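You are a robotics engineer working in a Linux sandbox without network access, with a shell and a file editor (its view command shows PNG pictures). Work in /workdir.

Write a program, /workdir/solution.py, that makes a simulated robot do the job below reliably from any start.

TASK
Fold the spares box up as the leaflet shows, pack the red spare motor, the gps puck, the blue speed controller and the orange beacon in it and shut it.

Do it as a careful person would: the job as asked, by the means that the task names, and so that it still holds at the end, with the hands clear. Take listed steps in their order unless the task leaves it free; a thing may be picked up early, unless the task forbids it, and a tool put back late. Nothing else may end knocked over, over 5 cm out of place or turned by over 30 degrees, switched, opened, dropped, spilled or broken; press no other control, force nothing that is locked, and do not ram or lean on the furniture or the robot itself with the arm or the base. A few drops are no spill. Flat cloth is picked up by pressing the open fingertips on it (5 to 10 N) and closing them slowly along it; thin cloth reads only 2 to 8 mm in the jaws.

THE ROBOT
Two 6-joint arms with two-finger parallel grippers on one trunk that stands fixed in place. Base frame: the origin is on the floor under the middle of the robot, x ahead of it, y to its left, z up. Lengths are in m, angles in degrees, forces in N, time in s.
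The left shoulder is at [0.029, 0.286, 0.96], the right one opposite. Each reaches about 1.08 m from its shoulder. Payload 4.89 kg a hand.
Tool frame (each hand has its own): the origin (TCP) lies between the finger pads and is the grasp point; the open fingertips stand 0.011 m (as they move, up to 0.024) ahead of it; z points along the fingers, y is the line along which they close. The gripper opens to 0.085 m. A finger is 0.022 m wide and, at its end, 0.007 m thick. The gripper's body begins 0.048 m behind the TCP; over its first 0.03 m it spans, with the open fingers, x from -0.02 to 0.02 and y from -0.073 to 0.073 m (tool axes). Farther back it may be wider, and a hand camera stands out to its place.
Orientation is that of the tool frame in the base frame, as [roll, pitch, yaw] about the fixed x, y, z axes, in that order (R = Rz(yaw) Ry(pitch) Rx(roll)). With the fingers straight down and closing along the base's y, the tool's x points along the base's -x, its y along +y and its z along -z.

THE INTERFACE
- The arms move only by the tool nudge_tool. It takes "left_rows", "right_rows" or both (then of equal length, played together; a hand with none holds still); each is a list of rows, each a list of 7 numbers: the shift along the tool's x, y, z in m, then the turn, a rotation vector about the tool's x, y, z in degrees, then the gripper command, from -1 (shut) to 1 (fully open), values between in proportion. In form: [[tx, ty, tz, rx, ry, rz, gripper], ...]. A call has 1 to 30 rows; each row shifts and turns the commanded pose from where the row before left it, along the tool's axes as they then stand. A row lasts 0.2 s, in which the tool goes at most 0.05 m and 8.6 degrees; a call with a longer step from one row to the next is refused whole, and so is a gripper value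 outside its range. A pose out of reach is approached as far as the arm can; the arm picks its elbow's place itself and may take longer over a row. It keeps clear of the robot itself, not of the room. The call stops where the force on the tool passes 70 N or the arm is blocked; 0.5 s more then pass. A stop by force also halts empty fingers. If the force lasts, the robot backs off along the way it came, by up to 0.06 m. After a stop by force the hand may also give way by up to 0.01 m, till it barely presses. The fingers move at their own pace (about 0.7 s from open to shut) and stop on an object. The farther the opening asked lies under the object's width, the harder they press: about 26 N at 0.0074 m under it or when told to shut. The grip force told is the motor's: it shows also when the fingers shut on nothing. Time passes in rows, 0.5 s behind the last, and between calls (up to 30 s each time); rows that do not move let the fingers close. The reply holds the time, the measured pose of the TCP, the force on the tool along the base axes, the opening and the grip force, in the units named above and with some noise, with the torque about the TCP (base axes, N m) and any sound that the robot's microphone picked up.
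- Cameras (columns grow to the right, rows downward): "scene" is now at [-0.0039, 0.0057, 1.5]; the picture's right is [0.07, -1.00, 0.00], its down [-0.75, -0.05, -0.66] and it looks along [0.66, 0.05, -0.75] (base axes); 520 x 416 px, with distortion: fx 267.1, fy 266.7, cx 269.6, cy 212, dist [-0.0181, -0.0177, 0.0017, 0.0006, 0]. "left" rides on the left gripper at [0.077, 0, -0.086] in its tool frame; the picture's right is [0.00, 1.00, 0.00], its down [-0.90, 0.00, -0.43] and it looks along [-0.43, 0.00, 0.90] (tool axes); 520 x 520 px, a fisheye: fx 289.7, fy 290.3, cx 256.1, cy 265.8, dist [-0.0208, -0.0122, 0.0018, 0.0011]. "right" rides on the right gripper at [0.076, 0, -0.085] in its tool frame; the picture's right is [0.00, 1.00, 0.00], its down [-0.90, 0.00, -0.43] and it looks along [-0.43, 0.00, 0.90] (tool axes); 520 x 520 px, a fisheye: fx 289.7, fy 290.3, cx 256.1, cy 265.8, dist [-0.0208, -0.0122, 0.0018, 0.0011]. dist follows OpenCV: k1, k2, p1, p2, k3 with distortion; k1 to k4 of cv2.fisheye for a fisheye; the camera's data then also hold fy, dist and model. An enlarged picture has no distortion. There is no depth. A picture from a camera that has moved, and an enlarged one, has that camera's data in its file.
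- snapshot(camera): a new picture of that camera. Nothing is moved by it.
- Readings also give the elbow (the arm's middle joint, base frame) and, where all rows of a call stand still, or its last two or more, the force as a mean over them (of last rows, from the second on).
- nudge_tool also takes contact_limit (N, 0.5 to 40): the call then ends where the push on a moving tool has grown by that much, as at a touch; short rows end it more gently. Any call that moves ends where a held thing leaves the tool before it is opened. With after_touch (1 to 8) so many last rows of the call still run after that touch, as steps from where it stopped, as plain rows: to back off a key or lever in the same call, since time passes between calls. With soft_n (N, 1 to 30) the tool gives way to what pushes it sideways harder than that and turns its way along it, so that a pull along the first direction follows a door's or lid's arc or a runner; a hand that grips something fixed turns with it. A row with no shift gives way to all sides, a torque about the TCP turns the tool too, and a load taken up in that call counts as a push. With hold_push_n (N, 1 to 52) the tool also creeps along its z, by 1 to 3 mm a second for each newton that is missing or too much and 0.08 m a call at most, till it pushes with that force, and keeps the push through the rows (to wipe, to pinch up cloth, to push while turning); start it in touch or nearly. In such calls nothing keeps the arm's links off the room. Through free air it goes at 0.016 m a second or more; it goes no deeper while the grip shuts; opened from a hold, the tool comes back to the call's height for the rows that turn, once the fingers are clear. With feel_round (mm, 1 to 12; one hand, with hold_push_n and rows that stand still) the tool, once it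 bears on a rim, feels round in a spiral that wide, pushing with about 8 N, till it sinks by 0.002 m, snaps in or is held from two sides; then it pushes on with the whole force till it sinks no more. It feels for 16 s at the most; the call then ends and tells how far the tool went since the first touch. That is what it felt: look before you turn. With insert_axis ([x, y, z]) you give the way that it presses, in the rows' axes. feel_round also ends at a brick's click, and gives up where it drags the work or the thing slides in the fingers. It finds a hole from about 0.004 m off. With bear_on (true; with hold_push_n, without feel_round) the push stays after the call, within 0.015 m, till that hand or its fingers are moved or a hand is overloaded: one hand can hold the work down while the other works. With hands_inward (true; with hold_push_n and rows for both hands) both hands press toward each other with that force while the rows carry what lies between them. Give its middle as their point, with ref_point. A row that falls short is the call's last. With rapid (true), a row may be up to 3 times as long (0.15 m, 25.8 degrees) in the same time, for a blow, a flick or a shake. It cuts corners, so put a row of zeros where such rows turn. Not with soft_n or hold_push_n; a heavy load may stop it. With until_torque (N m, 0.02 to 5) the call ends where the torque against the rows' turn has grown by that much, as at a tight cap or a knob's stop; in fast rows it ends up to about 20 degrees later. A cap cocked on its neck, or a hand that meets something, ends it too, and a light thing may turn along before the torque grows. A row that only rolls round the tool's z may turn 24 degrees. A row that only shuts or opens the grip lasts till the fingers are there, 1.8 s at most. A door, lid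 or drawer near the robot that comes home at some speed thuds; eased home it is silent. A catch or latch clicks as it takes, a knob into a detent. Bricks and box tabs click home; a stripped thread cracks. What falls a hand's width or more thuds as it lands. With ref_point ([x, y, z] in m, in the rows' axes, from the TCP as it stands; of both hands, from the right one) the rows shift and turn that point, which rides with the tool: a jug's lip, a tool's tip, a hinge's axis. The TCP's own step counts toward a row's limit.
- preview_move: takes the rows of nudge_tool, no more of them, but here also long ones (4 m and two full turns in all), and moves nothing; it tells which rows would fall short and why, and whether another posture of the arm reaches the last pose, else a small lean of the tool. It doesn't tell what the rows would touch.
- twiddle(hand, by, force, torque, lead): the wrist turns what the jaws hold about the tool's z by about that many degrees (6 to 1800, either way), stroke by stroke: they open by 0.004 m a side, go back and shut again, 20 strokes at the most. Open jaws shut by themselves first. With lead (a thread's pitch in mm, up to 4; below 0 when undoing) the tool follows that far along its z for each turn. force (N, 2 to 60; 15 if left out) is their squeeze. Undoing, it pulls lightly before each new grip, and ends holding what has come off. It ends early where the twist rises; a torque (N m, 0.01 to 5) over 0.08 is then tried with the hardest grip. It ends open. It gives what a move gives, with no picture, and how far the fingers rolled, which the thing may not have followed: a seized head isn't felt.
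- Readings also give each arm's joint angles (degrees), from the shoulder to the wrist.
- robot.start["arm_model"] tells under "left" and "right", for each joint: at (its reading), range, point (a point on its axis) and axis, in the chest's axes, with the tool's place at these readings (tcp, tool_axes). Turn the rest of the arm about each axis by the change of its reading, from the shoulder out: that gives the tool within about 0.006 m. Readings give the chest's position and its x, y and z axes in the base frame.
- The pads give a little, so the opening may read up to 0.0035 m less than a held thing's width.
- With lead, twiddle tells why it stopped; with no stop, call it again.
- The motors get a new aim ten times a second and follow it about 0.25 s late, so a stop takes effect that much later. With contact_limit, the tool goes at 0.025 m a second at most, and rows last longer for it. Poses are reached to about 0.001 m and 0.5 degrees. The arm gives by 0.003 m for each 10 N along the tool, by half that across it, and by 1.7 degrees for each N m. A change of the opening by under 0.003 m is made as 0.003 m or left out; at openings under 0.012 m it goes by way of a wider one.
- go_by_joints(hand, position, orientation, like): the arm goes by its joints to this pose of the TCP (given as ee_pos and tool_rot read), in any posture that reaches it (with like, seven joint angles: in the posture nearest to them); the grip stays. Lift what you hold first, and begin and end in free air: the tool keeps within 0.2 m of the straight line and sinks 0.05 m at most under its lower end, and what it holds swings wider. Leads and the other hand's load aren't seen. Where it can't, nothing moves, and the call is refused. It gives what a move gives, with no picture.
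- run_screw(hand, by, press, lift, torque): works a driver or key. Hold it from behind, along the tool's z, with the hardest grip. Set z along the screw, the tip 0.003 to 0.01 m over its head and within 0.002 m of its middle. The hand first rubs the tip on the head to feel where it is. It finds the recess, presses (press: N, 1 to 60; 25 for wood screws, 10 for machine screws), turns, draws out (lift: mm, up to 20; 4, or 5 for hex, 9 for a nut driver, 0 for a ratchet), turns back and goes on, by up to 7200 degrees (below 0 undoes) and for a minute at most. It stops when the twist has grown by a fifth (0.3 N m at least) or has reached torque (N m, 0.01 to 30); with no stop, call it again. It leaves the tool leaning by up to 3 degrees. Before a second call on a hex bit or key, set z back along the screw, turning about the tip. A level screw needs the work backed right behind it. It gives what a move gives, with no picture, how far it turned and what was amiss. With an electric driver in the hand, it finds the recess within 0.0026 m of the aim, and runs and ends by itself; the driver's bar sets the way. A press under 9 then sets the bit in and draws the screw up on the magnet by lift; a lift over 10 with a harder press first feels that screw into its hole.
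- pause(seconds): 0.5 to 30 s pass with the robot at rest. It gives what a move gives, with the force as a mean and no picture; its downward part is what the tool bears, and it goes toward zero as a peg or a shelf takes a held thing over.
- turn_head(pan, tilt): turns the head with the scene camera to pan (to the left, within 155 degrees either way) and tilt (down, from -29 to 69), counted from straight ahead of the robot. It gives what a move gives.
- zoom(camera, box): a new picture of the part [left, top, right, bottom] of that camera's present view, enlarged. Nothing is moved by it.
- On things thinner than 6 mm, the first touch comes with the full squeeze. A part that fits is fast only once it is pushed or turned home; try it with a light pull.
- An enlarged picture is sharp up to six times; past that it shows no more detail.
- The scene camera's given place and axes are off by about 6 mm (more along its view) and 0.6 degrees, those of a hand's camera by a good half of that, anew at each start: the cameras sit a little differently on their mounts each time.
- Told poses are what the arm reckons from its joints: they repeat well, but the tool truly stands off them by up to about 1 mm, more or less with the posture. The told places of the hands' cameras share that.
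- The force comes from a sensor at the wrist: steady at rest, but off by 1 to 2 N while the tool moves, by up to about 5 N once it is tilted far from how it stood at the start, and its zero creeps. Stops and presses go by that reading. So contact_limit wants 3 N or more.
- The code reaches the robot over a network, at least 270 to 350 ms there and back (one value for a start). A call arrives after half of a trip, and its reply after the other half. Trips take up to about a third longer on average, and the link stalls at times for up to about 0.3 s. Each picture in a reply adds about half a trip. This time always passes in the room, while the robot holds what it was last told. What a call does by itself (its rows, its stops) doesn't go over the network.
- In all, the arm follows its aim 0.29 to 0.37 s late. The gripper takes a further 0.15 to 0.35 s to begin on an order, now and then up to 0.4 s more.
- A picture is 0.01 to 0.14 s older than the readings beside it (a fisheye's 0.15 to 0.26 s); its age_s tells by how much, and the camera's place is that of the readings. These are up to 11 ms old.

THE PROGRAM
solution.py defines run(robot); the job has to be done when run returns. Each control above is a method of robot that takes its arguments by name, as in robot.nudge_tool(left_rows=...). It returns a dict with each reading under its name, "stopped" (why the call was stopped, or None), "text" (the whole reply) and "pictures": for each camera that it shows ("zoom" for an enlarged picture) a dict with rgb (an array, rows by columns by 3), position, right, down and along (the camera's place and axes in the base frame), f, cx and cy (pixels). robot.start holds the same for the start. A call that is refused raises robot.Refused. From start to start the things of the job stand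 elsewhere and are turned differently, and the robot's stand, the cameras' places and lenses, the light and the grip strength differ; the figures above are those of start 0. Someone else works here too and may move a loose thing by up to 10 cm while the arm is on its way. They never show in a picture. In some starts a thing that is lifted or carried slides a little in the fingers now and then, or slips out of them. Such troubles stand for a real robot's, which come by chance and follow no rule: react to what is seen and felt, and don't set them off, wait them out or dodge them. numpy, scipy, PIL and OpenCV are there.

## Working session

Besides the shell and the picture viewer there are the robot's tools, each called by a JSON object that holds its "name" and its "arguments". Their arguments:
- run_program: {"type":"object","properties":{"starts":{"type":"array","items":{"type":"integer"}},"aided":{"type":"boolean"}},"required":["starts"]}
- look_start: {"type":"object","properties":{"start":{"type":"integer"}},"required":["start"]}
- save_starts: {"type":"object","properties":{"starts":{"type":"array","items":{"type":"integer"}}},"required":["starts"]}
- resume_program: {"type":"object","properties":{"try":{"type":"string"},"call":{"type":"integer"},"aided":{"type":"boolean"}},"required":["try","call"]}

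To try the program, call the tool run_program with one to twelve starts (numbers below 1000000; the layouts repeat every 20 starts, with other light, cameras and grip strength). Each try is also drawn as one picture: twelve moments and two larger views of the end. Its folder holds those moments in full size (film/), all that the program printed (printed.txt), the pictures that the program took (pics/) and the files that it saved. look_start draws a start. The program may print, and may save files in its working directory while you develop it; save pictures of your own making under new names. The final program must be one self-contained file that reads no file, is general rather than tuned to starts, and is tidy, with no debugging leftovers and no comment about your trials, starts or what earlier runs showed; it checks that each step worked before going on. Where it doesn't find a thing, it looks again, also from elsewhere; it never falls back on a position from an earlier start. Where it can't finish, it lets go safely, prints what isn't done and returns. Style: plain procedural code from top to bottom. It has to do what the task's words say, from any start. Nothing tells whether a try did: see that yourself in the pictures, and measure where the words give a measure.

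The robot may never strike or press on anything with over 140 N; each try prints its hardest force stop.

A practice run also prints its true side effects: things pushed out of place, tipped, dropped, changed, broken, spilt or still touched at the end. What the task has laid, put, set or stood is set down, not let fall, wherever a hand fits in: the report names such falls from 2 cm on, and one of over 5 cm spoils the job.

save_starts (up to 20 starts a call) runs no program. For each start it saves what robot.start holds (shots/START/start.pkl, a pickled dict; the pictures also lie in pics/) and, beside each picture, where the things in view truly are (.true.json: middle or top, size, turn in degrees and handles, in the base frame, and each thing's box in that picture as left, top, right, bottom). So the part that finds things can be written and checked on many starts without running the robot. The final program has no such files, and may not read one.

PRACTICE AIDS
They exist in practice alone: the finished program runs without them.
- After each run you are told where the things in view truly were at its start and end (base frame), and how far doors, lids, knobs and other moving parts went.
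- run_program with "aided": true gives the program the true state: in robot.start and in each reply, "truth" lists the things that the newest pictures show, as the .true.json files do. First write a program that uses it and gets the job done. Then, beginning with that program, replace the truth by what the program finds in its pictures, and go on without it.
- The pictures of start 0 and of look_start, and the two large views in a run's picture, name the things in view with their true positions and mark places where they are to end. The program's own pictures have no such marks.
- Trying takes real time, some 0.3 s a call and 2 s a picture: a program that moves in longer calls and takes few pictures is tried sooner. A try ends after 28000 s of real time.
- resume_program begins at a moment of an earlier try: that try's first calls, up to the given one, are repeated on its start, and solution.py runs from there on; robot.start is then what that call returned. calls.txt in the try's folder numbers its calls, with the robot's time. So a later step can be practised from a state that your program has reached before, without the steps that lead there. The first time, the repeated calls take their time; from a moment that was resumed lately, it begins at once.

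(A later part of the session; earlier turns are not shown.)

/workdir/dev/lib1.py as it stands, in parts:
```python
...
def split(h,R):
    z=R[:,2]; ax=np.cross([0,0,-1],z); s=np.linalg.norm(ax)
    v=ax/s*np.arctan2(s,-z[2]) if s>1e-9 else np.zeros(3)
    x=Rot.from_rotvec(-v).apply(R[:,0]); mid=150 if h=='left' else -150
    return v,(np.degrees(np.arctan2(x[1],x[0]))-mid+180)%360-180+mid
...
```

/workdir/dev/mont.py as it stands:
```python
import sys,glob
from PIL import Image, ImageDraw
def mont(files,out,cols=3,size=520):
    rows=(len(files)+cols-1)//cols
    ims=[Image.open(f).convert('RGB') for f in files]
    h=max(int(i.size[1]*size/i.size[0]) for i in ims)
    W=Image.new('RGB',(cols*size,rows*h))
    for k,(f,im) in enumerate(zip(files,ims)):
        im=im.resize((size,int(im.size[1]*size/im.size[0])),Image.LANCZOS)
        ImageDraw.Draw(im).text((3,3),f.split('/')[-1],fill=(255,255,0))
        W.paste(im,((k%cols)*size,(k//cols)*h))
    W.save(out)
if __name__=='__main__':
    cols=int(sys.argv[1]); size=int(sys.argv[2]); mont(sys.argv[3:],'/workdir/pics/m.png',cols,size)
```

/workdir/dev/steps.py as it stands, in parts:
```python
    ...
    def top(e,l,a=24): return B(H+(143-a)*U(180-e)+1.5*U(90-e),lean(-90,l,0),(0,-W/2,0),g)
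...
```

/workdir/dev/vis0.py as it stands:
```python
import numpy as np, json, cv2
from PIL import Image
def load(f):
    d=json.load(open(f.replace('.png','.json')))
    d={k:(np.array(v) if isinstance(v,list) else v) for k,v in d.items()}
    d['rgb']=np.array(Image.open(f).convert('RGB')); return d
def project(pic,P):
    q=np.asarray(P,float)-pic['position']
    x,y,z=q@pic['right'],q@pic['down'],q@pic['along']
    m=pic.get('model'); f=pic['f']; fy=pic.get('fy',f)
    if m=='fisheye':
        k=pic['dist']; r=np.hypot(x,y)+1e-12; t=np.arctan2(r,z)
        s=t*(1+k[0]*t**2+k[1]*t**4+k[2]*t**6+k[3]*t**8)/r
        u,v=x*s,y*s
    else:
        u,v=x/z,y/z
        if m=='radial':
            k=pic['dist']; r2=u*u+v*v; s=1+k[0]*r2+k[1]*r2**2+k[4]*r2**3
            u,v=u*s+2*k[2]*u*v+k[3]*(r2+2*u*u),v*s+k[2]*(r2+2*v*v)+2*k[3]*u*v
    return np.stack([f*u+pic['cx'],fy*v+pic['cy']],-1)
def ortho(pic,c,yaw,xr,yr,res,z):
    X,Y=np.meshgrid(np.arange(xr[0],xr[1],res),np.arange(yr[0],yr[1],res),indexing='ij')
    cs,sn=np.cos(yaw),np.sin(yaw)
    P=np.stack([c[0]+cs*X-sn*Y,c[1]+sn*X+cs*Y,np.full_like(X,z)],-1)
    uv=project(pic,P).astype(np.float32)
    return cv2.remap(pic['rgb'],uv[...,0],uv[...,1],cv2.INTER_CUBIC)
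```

View /workdir/pics/m.png

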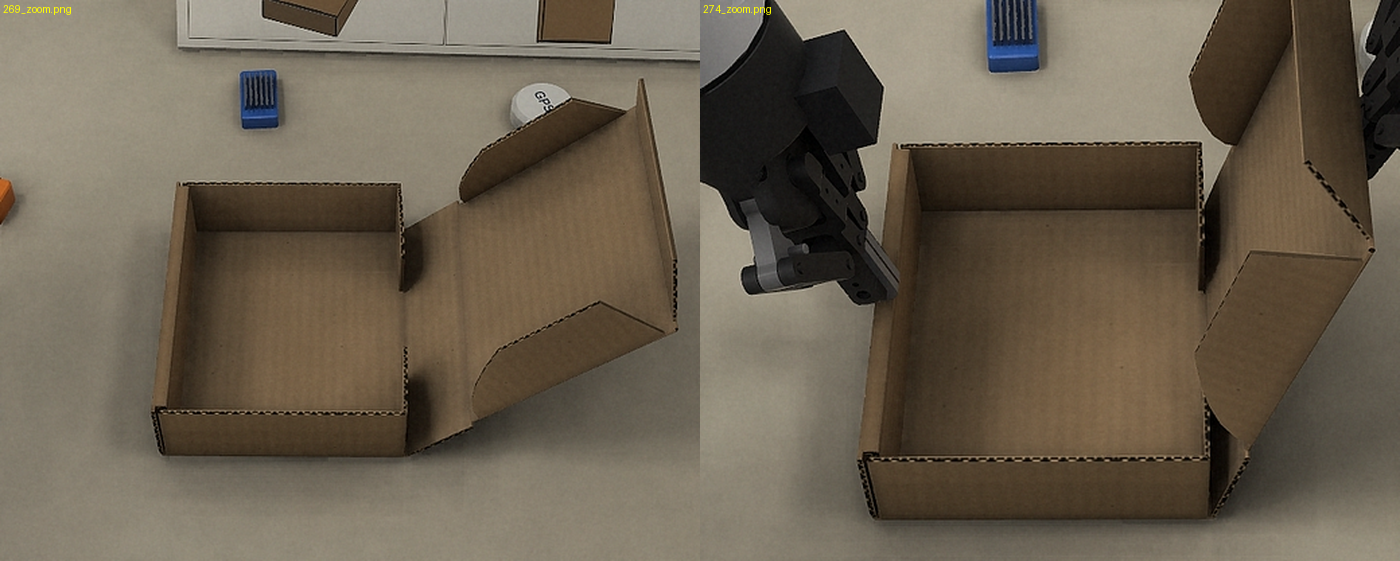

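View /workdir/pics/all.png

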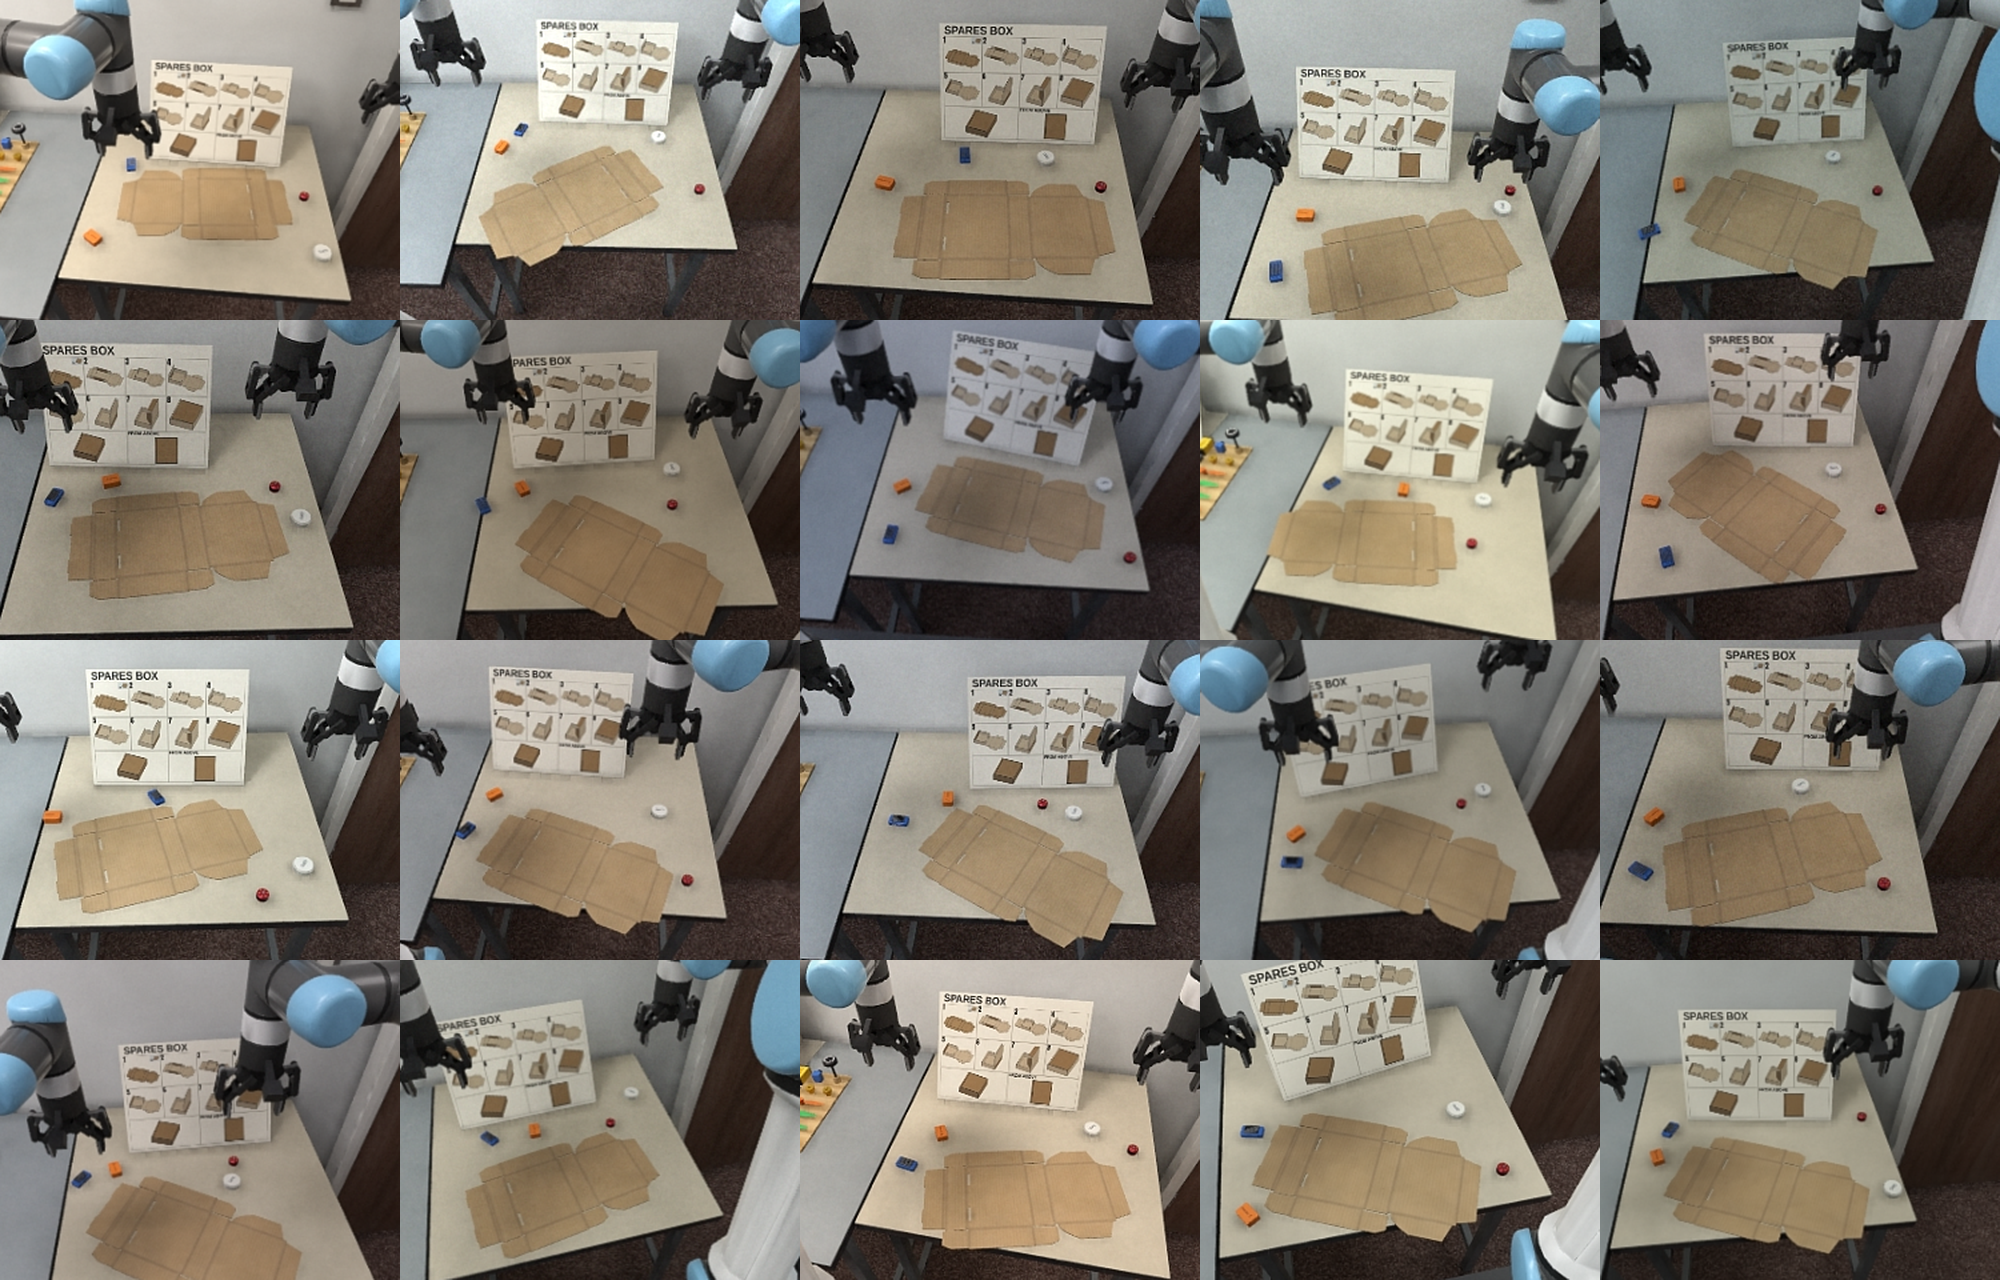

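```bash
cd /workdir; ls shots/0 shots/0/pics; python3 - <<'E'
import json,pickle,numpy as np
for s in range(20):
    T={}
    for c in ('scene','left','right'):
        d=json.load(open(f'shots/{s}/pics/000_{c}.true.json'))
        d=d if isinstance(d,list) else d.get('things',d)
        for t in d: T[t['name']]=t
    b=T['spares box']; c=np.array(b['centre'][:2]); y=np.radians(b['yaw']); R=np.array([[np.cos(y),-np.sin(y)],[np.sin(y),np.cos(y)]])
    st=pickle.load(open(f'shots/{s}/start.pkl','rb'))
    o=''
    for n in ('red spare motor','gps puck','blue speed controller','orange beacon'):
        if n in T: q=R.T@(np.array(T[n]['centre'][:2])-c)*1000; o+=' %s(%.2f,%.2f|%d,%d)'%(n.split()[-1][:3],*T[n]['centre'][:2],*q)
        else: o+=' -'
    print(s,c,b['yaw'],b['foot_top_z'][0],o,[v for k,v in st.items() if 'head' in k])
print(st.keys())
E
```

```text
shots/0:
pics
start.pkl

shots/0/pics:
000_left.json
000_left.png
000_left.true.json
000_right.json
000_right.png
000_right.true.json
000_scene.json
000_scene.png
000_scene.true.json
0 [ 0.698 -0.055] 5.0 0.74  mot(0.73,-0.28|11,-229) puc(0.53,-0.30|-186,-232) con(0.82,0.25|153,292) bea(0.53,0.29|-138,363) [[4.0, 48.4]]
1 [0.585 0.008] 31.0 0.74  mot(0.59,-0.29|-147,-255) puc(0.80,-0.19|78,-281) con(0.83,0.24|331,77) bea(0.74,0.29|283,161) [[2.1, 53.8]]
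2 [0.529 0.071] -176.0 0.74  mot(0.66,-0.23|-111,308) puc(0.75,-0.09|-212,180) con(0.76,0.12|-228,-34) bea(0.64,0.31|-126,-230) [[4.3, 50.9]]
3 [0.553 0.031] -164.0 0.74  mot(0.81,-0.30|-156,388) puc(0.74,-0.27|-99,337) con(0.53,0.28|-41,-246) bea(0.70,0.24|-197,-162) [[2.1, 44.9]]
4 [0.529 0.025] 154.0 0.74  mot(0.58,-0.31|-198,280) puc(0.72,-0.21|-279,125) con(0.50,0.31|150,-241) bea(0.65,0.25|-13,-253) [[-4.7, 52.7]]
5 [0.529 0.059] -175.0 0.74  mot(0.68,-0.25|-126,324) puc(0.58,-0.30|-20,361) con(0.66,0.30|-152,-228) bea(0.71,0.16|-190,-86) [[-1.4, 52.3]]
6 [ 0.461 -0.039] 149.0 0.74  mot(0.60,-0.26|-229,115) puc(0.73,-0.28|-354,63) con(0.60,0.26|28,-327) bea(0.66,0.15|-73,-270) [[-1.4, 53.3]]
7 [0.55  0.035] 167.0 0.74  mot(0.39,-0.32|78,380) puc(0.62,-0.28|-137,296) con(0.42,0.28|179,-207) bea(0.58,0.28|26,-241) [[3.3, 56.6]]
8 [0.57  0.116] 8.0 0.74  mot(0.59,-0.11|-9,-224) puc(0.76,-0.14|152,-275) con(0.74,0.32|202,180) bea(0.76,0.10|181,-41) [[11.1, 49.7]]
9 [ 0.491 -0.018] -43.0 0.74  mot(0.48,-0.31|191,-216) puc(0.63,-0.21|233,-43) con(0.40,0.24|-238,128) bea(0.58,0.29|-149,285) [[-6.0, 56.3]]
10 [0.6   0.118] -166.0 0.74  mot(0.47,-0.18|197,254) puc(0.55,-0.28|147,376) con(0.79,0.07|-173,97) bea(0.72,0.33|-169,-177) [[-1.7, 50.0]]
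11 [0.499 0.129] 162.0 0.74  mot(0.45,-0.22|-60,345) puc(0.68,-0.16|-257,220) con(0.57,0.38|12,-258) bea(0.71,0.33|-135,-256) [[4.3, 53.0]]
12 [0.529 0.009] 151.0 0.74  mot(0.71,-0.12|-220,22) puc(0.68,-0.20|-234,111) con(0.64,0.28|36,-284) bea(0.72,0.15|-99,-216) [[2.6, 52.6]]
13 [ 0.471 -0.061] 152.0 0.74  mot(0.61,-0.27|-227,120) puc(0.66,-0.35|-303,163) con(0.46,0.19|129,-216) bea(0.54,0.19|52,-251) [[-4.5, 55.1]]
14 [0.47  0.108] -164.0 0.74  mot(0.41,-0.20|138,283) puc(0.70,-0.02|-189,186) con(0.43,0.34|-26,-231) bea(0.59,0.34|-177,-194) [[1.9, 54.1]]
15 [ 0.502 -0.008] 151.0 0.74  mot(0.71,-0.20|-279,69) puc(0.64,-0.19|-205,89) con(0.68,0.22|-48,-286) bea(0.71,0.13|-114,-218) [[-4.6, 46.5]]
16 [ 0.478 -0.025] -171.0 0.74  mot(0.67,-0.27|-153,269) puc(0.78,-0.37|-245,388) con(0.70,0.09|-236,-79) bea(0.69,-0.04|-211,50) [[-13.8, 52.4]]
17 [0.498 0.089] -166.0 0.74  mot(0.70,-0.24|-121,370) puc(0.76,-0.13|-202,278) con(0.55,0.34|-106,-229) bea(0.67,0.28|-209,-143) [[11.5, 50.7]]
18 [ 0.47  -0.013] 156.0 0.74  mot(0.39,-0.37|-68,355) puc(0.58,-0.32|-219,232) con(0.61,0.18|-48,-234) bea(0.39,0.19|159,-155) [[-12.1, 57.2]]
19 [0.555 0.049] 159.0 0.74  mot(0.76,-0.30|-316,253) puc(0.50,-0.32|-78,363) con(0.77,0.25|-124,-266) bea(0.66,0.28|-20,-250) [[-5.5, 51.2]]
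dict_keys(['stopped', 'text', 't', 'left_ee_pos', 'left_tool_rot', 'left_contact_force', 'left_torque', 'left_gripper_width', 'left_gripper_force', 'left_joint angles', 'left_elbow', 'right_ee_pos', 'right_tool_rot', 'right_contact_force', 'right_torque', 'right_gripper_width', 'right_gripper_force', 'right_joint angles', 'right_elbow', 'chest position', 'chest axes', 'head pan, tilt', 'pictures', 'arm_model'])
```

```bash
cd /workdir; cat > dev/top.py <<'E'
import sys; sys.path.insert(0,'dev')
from vis0 import *
ims=[]
for s in range(20):
    p=load(f'shots/{s}/pics/000_scene.png')
    im=ortho(p,(0,0),np.pi,(-1.05,-0.2),(-0.55,0.55),0.0028,0.74).copy()
    for x in np.arange(0.3,1.01,0.1):
        v=int((1.05-x)/0.0028); cv2.line(im,(0,v),(12,v),(255,255,0),1); cv2.putText(im,'%.1f'%x,(14,v+4),0,0.35,(255,255,0))
        for y in np.arange(-0.4,0.41,0.1): cv2.circle(im,(int((0.55-y)/0.0028),v),1,(255,0,0),-1)
    cv2.putText(im,str(s),(350,20),0,0.6,(0,255,255),2); ims.append(im)
Image.fromarray(np.vstack([np.hstack(ims[i:i+5]) for i in range(0,20,5)])).save('pics/top.png')
E
python3 dev/top.py
```

```text
(no output)
```

View /workdir/pics/top.png

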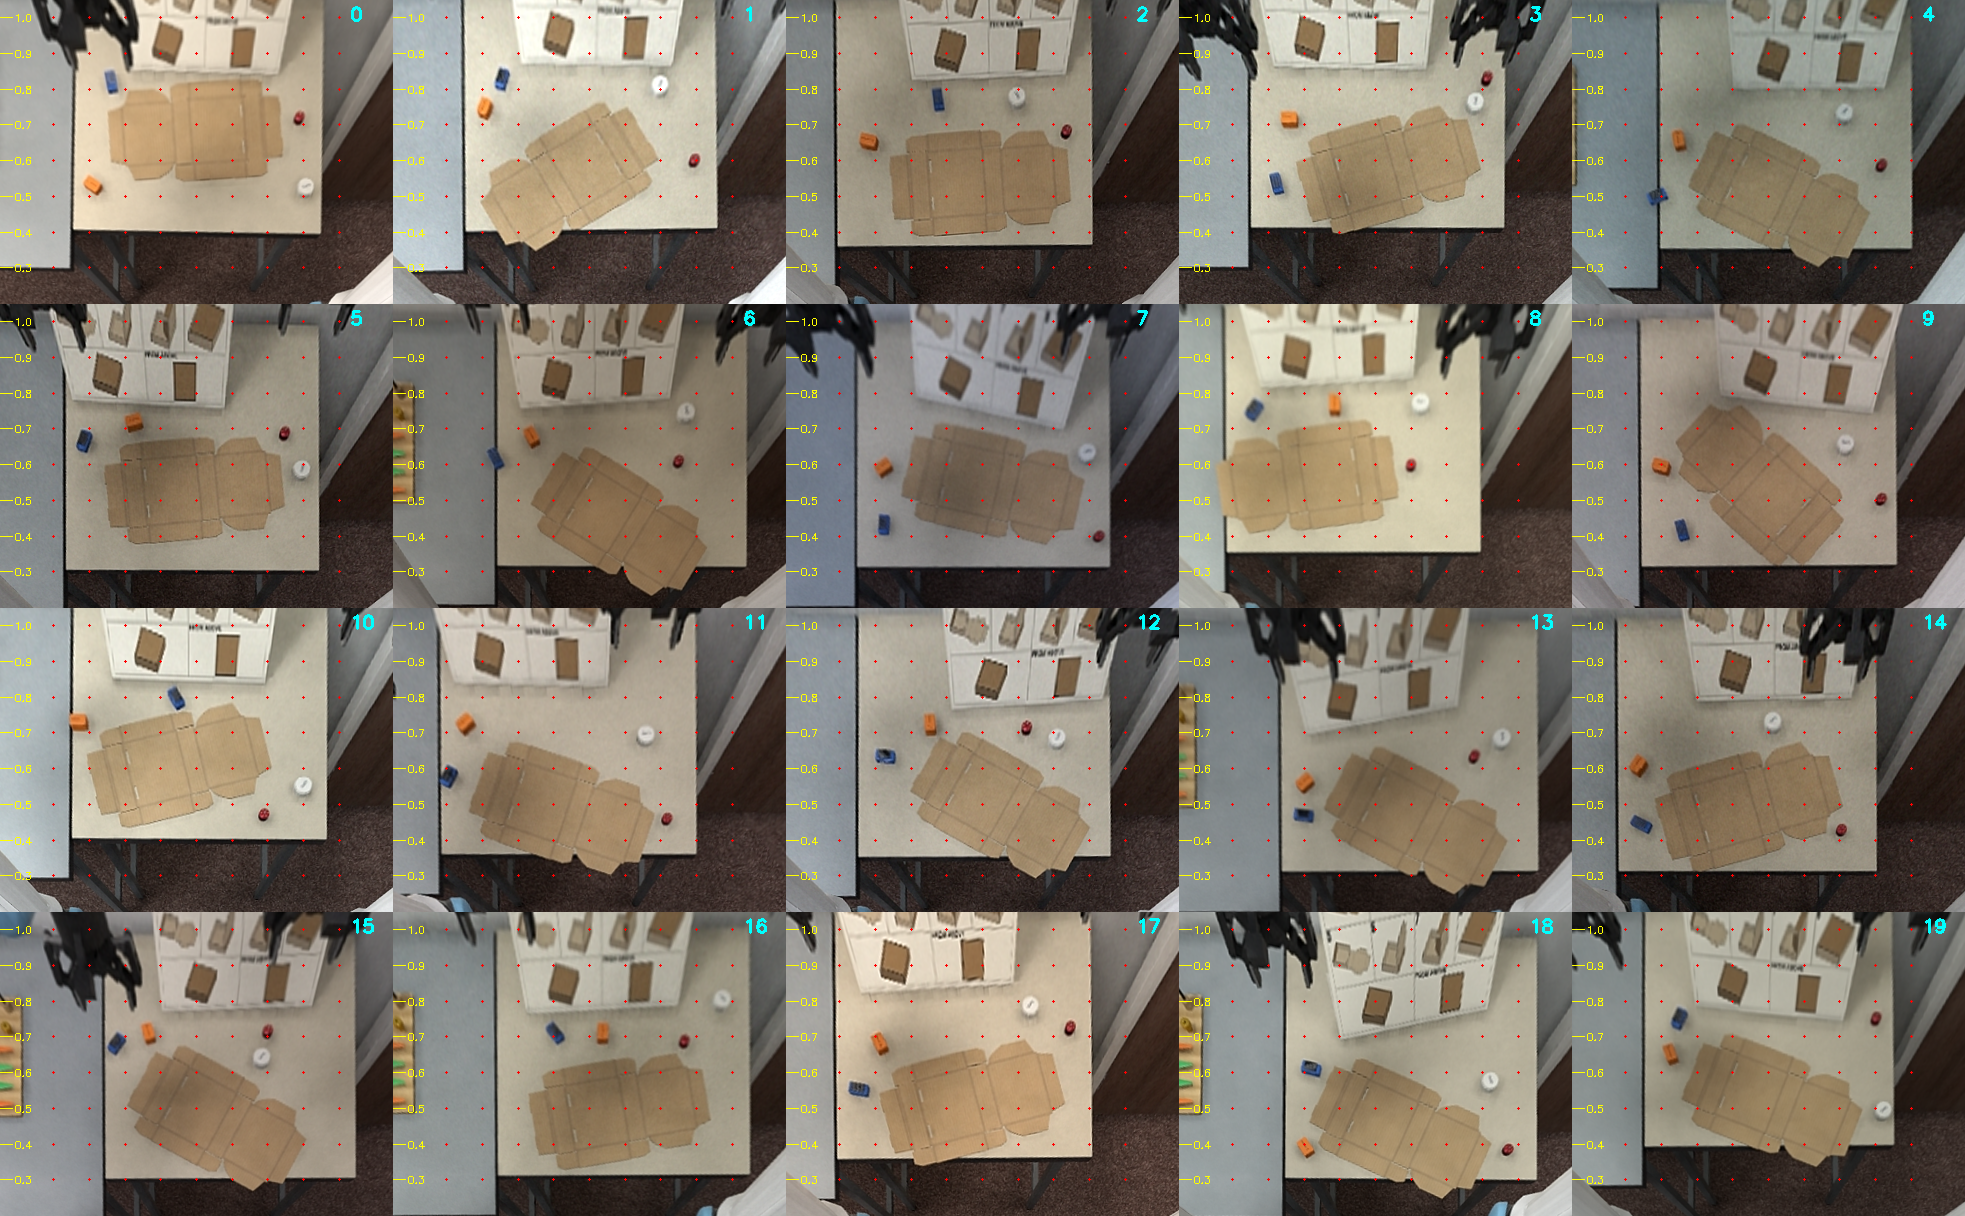

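```bash
cd /workdir; grep -il "drag" runs/*/printed.txt; for f in $(grep -il drag runs/*/printed.txt | head -3); do echo == $f; grep -i -B4 -A4 drag $f | cut -c1-260 | head -30; done; python3 dev/mont.py 3 600 shots/2/pics/000_scene.png shots/2/pics/000_left.png shots/2/pics/000_right.png shots/12/pics/000_scene.png shots/12/pics/000_left.png shots/12/pics/000_right.png
```

```text
runs/013_start2/printed.txt
runs/014_start2/printed.txt
== runs/013_start2/printed.txt
[4] bear |r 0.0,89.1,6.0 e 0.0,-0.5,-0.9 F 5.6,1.3,25.2 w86
[5] l |l 0.0,-219.6,11.2 e 0.0,0.3,1.2 F 0.2,0.4,0.8 w0
[7] table |l -0.5,-219.7,-0.0 e -0.5,0.3,0.0 F -0.9,-0.1,0.9 w0 STOP touch
[8] p |l -0.4,-219.7,-0.1 e -0.4,0.3,2.9 F -0.3,-0.3,6.8 w0
[9] drag table |l -0.3,-215.3,-0.1 e -0.3,-1.2,2.9 F -0.4,-4.6,7.0 w0
[10] drag table |l -0.1,-210.0,-0.3 e -0.1,-1.9,2.7 F 0.1,-5.8,10.1 w0
[11] l |l -0.2,-110.7,9.4 e -0.2,-0.7,-0.6 F 0.0,-0.4,0.1 w0
[12] card |l -0.7,-111.0,3.0 e -0.7,-1.0,0.0 F 0.1,-0.6,-0.3 w0 STOP touch
[13] p |l -0.6,-111.0,2.6 e -0.6,-1.0,2.6 F 0.0,-0.8,5.8 w0
[14] drag card |l -0.7,-105.9,2.6 e -0.6,-1.8,2.6 F -0.9,-4.0,5.8 w0
[15] drag card |l -1.0,-99.2,2.9 e -1.0,-1.2,2.9 F 0.3,-3.2,6.3 w0
[16] l |l -0.9,-199.5,1.1 e -0.9,0.5,0.1 F -0.3,-0.2,-0.3 w0
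[17] edge |l -1.0,-183.4,2.4 e -1.0,0.0,1.4 F 0.4,1.5,3.3 w0 STOP touch
[18] p |l -0.9,-183.1,2.4 e -0.8,-1.1,1.4 F -0.6,-2.7,4.3 w0
[19] drag edge back |l 3.5,-182.7,2.4 e -1.4,-0.8,1.4 F -2.4,-0.5,2.5 w0
[20] drag edge back |l 8.4,-182.2,2.4 e -1.6,-0.2,1.4 F -2.8,-0.5,3.0 w0
[[ 1.          0.          0.        ]
 [ 0.         -0.99755897  0.06982913]
 [ 0.         -0.06982913 -0.99755897]]
[21] l |l -0.0,-148.0,3.7 e -0.1,-0.4,-0.2 F -0.1,0.2,0.4 w85
[22] edge |l -0.4,-135.8,5.1 e -0.4,-0.0,1.2 F -1.2,-0.1,2.9 w86 STOP touch
[23] p |l -0.3,-134.8,5.6 e -0.3,-0.5,1.7 F -1.3,0.1,2.8 w86
[24] drag edge pad |l 3.8,-134.3,5.6 e -1.2,-0.1,1.7 F -1.7,0.4,3.2 w86
[25] drag edge pad |l 9.1,-134.3,5.3 e -0.9,-0.0,1.4 F -2.0,-0.2,3.1 w86
[26] l |l 9.9,-164.1,104.3 e -0.1,0.1,0.4 F 0.0,0.2,-0.2 w85
[26]  |l 9.9,-164.1,104.3 e -0.1,0.1,0.4 F 0.0,0.2,-0.2 w85 |r -0.9,89.3,5.9 e -0.9,-0.4,-1.0 F 3.4,1.5,35.7 w86
== runs/014_start2/printed.txt
[1] hold |l 200.1,-170.3,200.6 e 0.1,-0.2,0.6 F -0.3,0.6,0.6 w0 |r 20.0,58.8,16.2 e -0.0,-0.8,0.5 F 0.5,-0.6,-0.2 w85
[3] press |r 20.3,59.3,7.0 e 0.3,-0.3,0.0 F 0.4,0.3,0.6 w85 STOP touch
[4] press |r 20.1,59.0,6.7 e 0.1,0.1,3.7 F 2.0,3.3,8.9 w86
[5] drag |r 93.3,58.4,6.3 e -1.6,-0.4,3.2 F -2.7,0.2,7.2 w86
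[7] LOOK dragged: box [0.482, 0.068, 0.741] -177.0 tilt 0
[8] bear |r 45.1,59.2,5.8 e -1.7,-0.6,2.7 F 0.8,1.5,22.0 w86
[9] vert |l 159.9,-50.7,-13.6 e 0.9,-0.6,0.7 F 0.6,0.8,0.0 w0
-3 F [ 0.01 -0.01 -0.03] torque mNm -1 err [ 0.5 -1.   0.9]
5 F [-2.17  1.32  0.65] torque mNm 37 err [ 0.6 -0.6 -0. ]
```

View /workdir/pics/m.png

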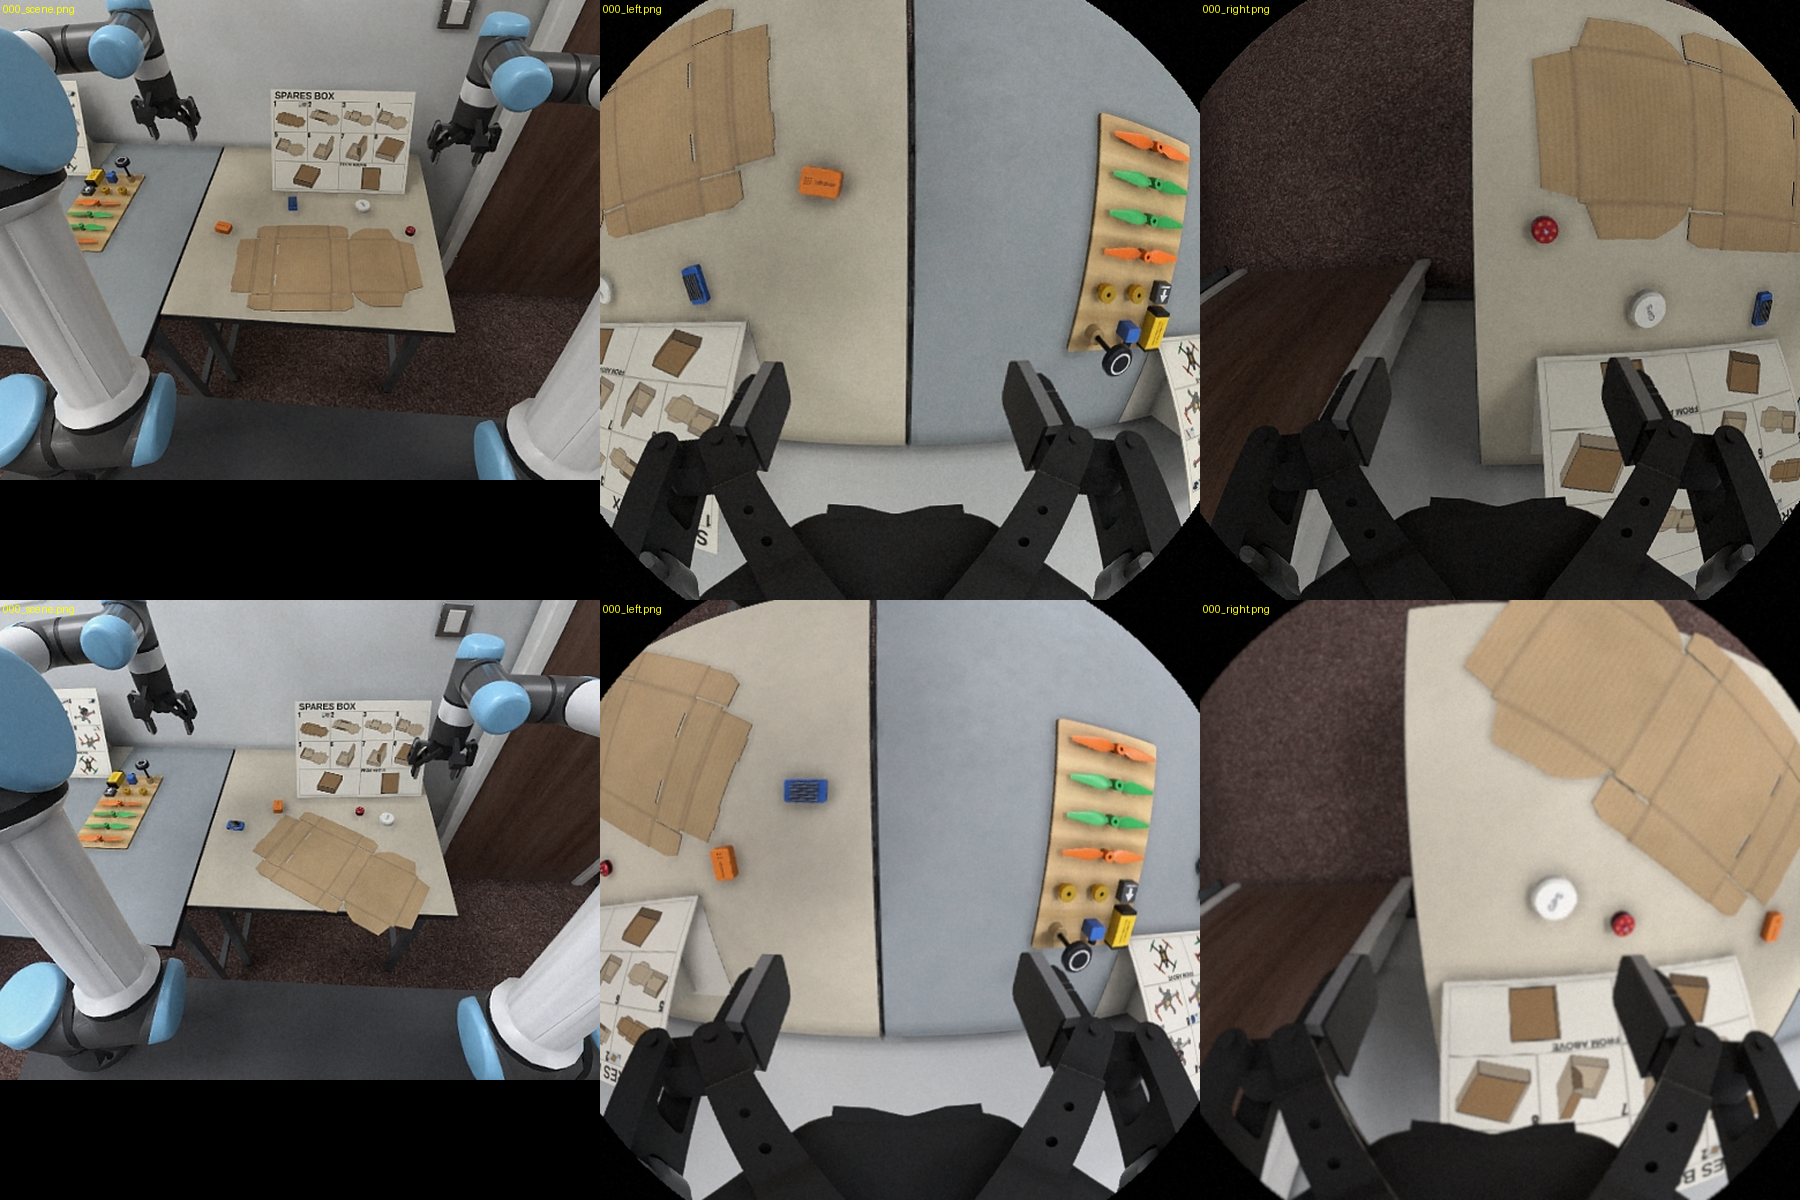

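```bash
cd /workdir; cat > /tmp/a.py <<'E'
import sys; sys.path.insert(0,'dev')
from vis0 import *
from scipy.optimize import least_squares
p=load('shots/2/pics/000_scene.png')
uv=np.array([(273,191),(406,193),(415,92),(272,90)])*520/600
def pts(q):
    x,y,a,w,h,l=q; u=np.array([np.sin(a),-np.cos(a),0]); n=np.array([np.cos(a)*np.sin(l),np.sin(a)*np.sin(l),np.cos(l)]); c=np.array([x,y,0.74])
    return np.array([c-u*w/2,c+u*w/2,c+u*w/2+n*h,c-u*w/2+n*h])
r=least_squares(lambda q:(project(p,pts(q))-uv).ravel(),[0.83,0,0,0.42,0.3,0.3]); print(r.x,np.degrees(r.x[5]),r.fun.round(1))
print({k:v for k,v in p.items() if k!='rgb'})
q=load('runs/036_start2/pics/269_zoom.png'); print({k:v for k,v in q.items() if k!='rgb'},q['rgb'].shape)
q=load('shots/2/pics/000_left.png'); print({k:v for k,v in q.items() if k!='rgb'},q['rgb'].shape)
import pickle; st=pickle.load(open('shots/2/start.pkl','rb')); print(st['pictures']['left'].keys()); print(st['arm_model']['left']); print(st['text'])
E
python3 /tmp/a.py; ls runs/002_start0/pics runs/003_start2/pics | head -60
```

```text
[ 0.83444096 -0.0228573   0.05052598  0.43263608  0.30637986  0.60630731] 34.738849868155015 [ 0.2 -0.2  0.1  0.2 -0.1  0.  -0.2 -0. ]
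{'position': array([-0.0064,  0.0061,  1.4964]), 'right': array([ 0.0757, -0.9971,  0.    ]), 'down': array([-0.7738, -0.0588, -0.6307]), 'along': array([ 0.6289,  0.0478, -0.776 ]), 'f': 296.9, 'cx': 269.6, 'cy': 212.0, 'fy': 296.4, 'dist': array([-0.0181, -0.0177,  0.0017,  0.0006,  0.    ]), 'model': 'radial', 'age_s': 0.017}
{'position': array([-0.0064,  0.0061,  1.4964]), 'right': array([ 0.0757, -0.9971,  0.    ]), 'down': array([-0.7738, -0.0588, -0.6307]), 'along': array([ 0.6289,  0.0478, -0.776 ]), 'f': 1033.7, 'cx': 248.1, 'cy': 198.0, 'age_s': 0.026} (417, 520, 3)
{'position': array([0.6169, 0.3912, 1.1051]), 'right': array([ 3.e-04,  1.e+00, -9.e-04]), 'down': array([9.026e-01, 2.000e-04, 4.306e-01]), 'along': array([ 4.306e-01, -9.000e-04, -9.026e-01]), 'f': 289.7, 'cx': 256.1, 'cy': 265.8, 'fy': 290.3, 'dist': array([-0.0208, -0.0122,  0.0018,  0.0011]), 'model': 'fisheye', 'age_s': 0.25} (520, 520, 3)
dict_keys(['position', 'right', 'down', 'along', 'f', 'cx', 'cy', 'fy', 'dist', 'model', 'age_s', 'rgb'])
{'at': [-9.55, 19.39, 0.0, 85.28, 104.66, 89.97, -9.55], 'range': [[-170.0, 170.0], [-95.0, 112.0], [0.0, 0.0], [2.0, 164.0], [-66.0, 273.0], [-170.0, 170.0], [-175.0, 175.0]], 'point': [[0.06, 0.42, 0.0], [0.0829, 0.2839, 0.0], [0.0829, 0.2839, 0.0], [0.2003, 0.4365, 0.4009], [0.5743, 0.4994, 0.3016], [0.5953, 0.3742, 0.3016], [0.6939, 0.3907, 0.2016]], 'axis': [[0.0, 0.0, -1.0], [-0.1659, 0.9861, 0.0], [0.0, 0.0, 0.0], [-0.1659, 0.9861, 0.0], [0.1659, -0.9861, 0.0], [0.9861, 0.1659, -0.0003], [0.0002, 0.0006, 1.0]], 'slides': [False, False, False, False, False, False, False], 'tcp': [0.6939, 0.3906, 0.0595], 'tool_axes': [[-1.0, 0.0, 0.0002], [0.0, 1.0, -0.0006], [-0.0002, -0.0006, -1.0]]}
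t: 0.0
left_ee_pos: [0.6939, 0.3907, 1.0194]
left_tool_rot: [180.0, 0.0, -180.0]
left_contact_force: [0.0, 0.0, 0.0]
left_torque: [0.0, 0.0, 0.0]
left_gripper_width: 0.0853
left_gripper_force: 0.0
left_joint angles: [-9.5, 19.4, 0.0, 85.3, 104.7, 90.0, -9.5]
left_elbow: [0.1999, 0.437, 1.3608]
right_ee_pos: [0.6671, -0.2798, 0.9971]
right_tool_rot: [-180.0, 0.0, 180.0]
right_contact_force: [0.0, 0.0, 0.0]
right_torque: [0.0, 0.0, 0.0]
right_gripper_width: 0.0853
right_gripper_force: 0.1
right_joint angles: [0.6, 18.7, 0.0, 89.6, 108.3, 90.0, 0.6]
right_elbow: [0.1959, -0.412, 1.3631]
chest position: [0.0, 0.0001, 0.96]
chest axes: [[1.0, 0.0, 0.0], [0.0, 1.0, 0.0], [0.0, 0.0, 1.0]]
head pan, tilt: [4.3, 50.9]
runs/002_start0/pics:
000_left.json
000_left.png
000_right.json
000_right.png
000_scene.json
000_scene.png
001_zoom.json
001_zoom.png
002_zoom.json
002_zoom.png
003_zoom.json
003_zoom.png
004_zoom.json
004_zoom.png
005_zoom.json
005_zoom.png
006_zoom.json
006_zoom.png

runs/003_start2/pics:
000_left.json
000_left.png
000_right.json
000_right.png
000_scene.json
000_scene.png
003_left.json
003_left.png
004_zoom.json
004_zoom.png
007_left.json
007_left.png
008_zoom.json
008_zoom.png
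010_left.json
010_left.png
011_zoom.json
011_zoom.png
015_left.json
015_left.png
016_scene.json
016_scene.png
017_zoom.json
017_zoom.png
```

```bash
cd /workdir; cat > /tmp/a.py <<'E'
import sys; sys.path.insert(0,'dev')
from vis0 import *
p=load('runs/003_start2/pics/004_zoom.png'); print(p['f'],p['rgb'].shape)
im=ortho(p,(0.529,0.071),np.radians(-176.2),(-0.16,0.16),(-0.2,0.33),0.0003,0.743).copy()
for y in range(-200,330,20):
    u=int((y+200)/0.3); cv2.line(im,(u,0),(u,10),(255,0,0),1); cv2.putText(im,str(y),(u-12,24),0,0.4,(255,0,0))
for x in range(-160,160,20):
    v=int((x+160)/0.3); cv2.line(im,(0,v),(10,v),(255,0,0),1); cv2.putText(im,str(x),(12,v+4),0,0.4,(255,0,0))
    for y in range(-200,330,20): cv2.circle(im,(int((y+200)/0.3),v),1,(255,0,0),-1)
Image.fromarray(im).save('pics/m.png')
E
python3 /tmp/a.py
```

```text
345.6 (520, 520, 3)
```

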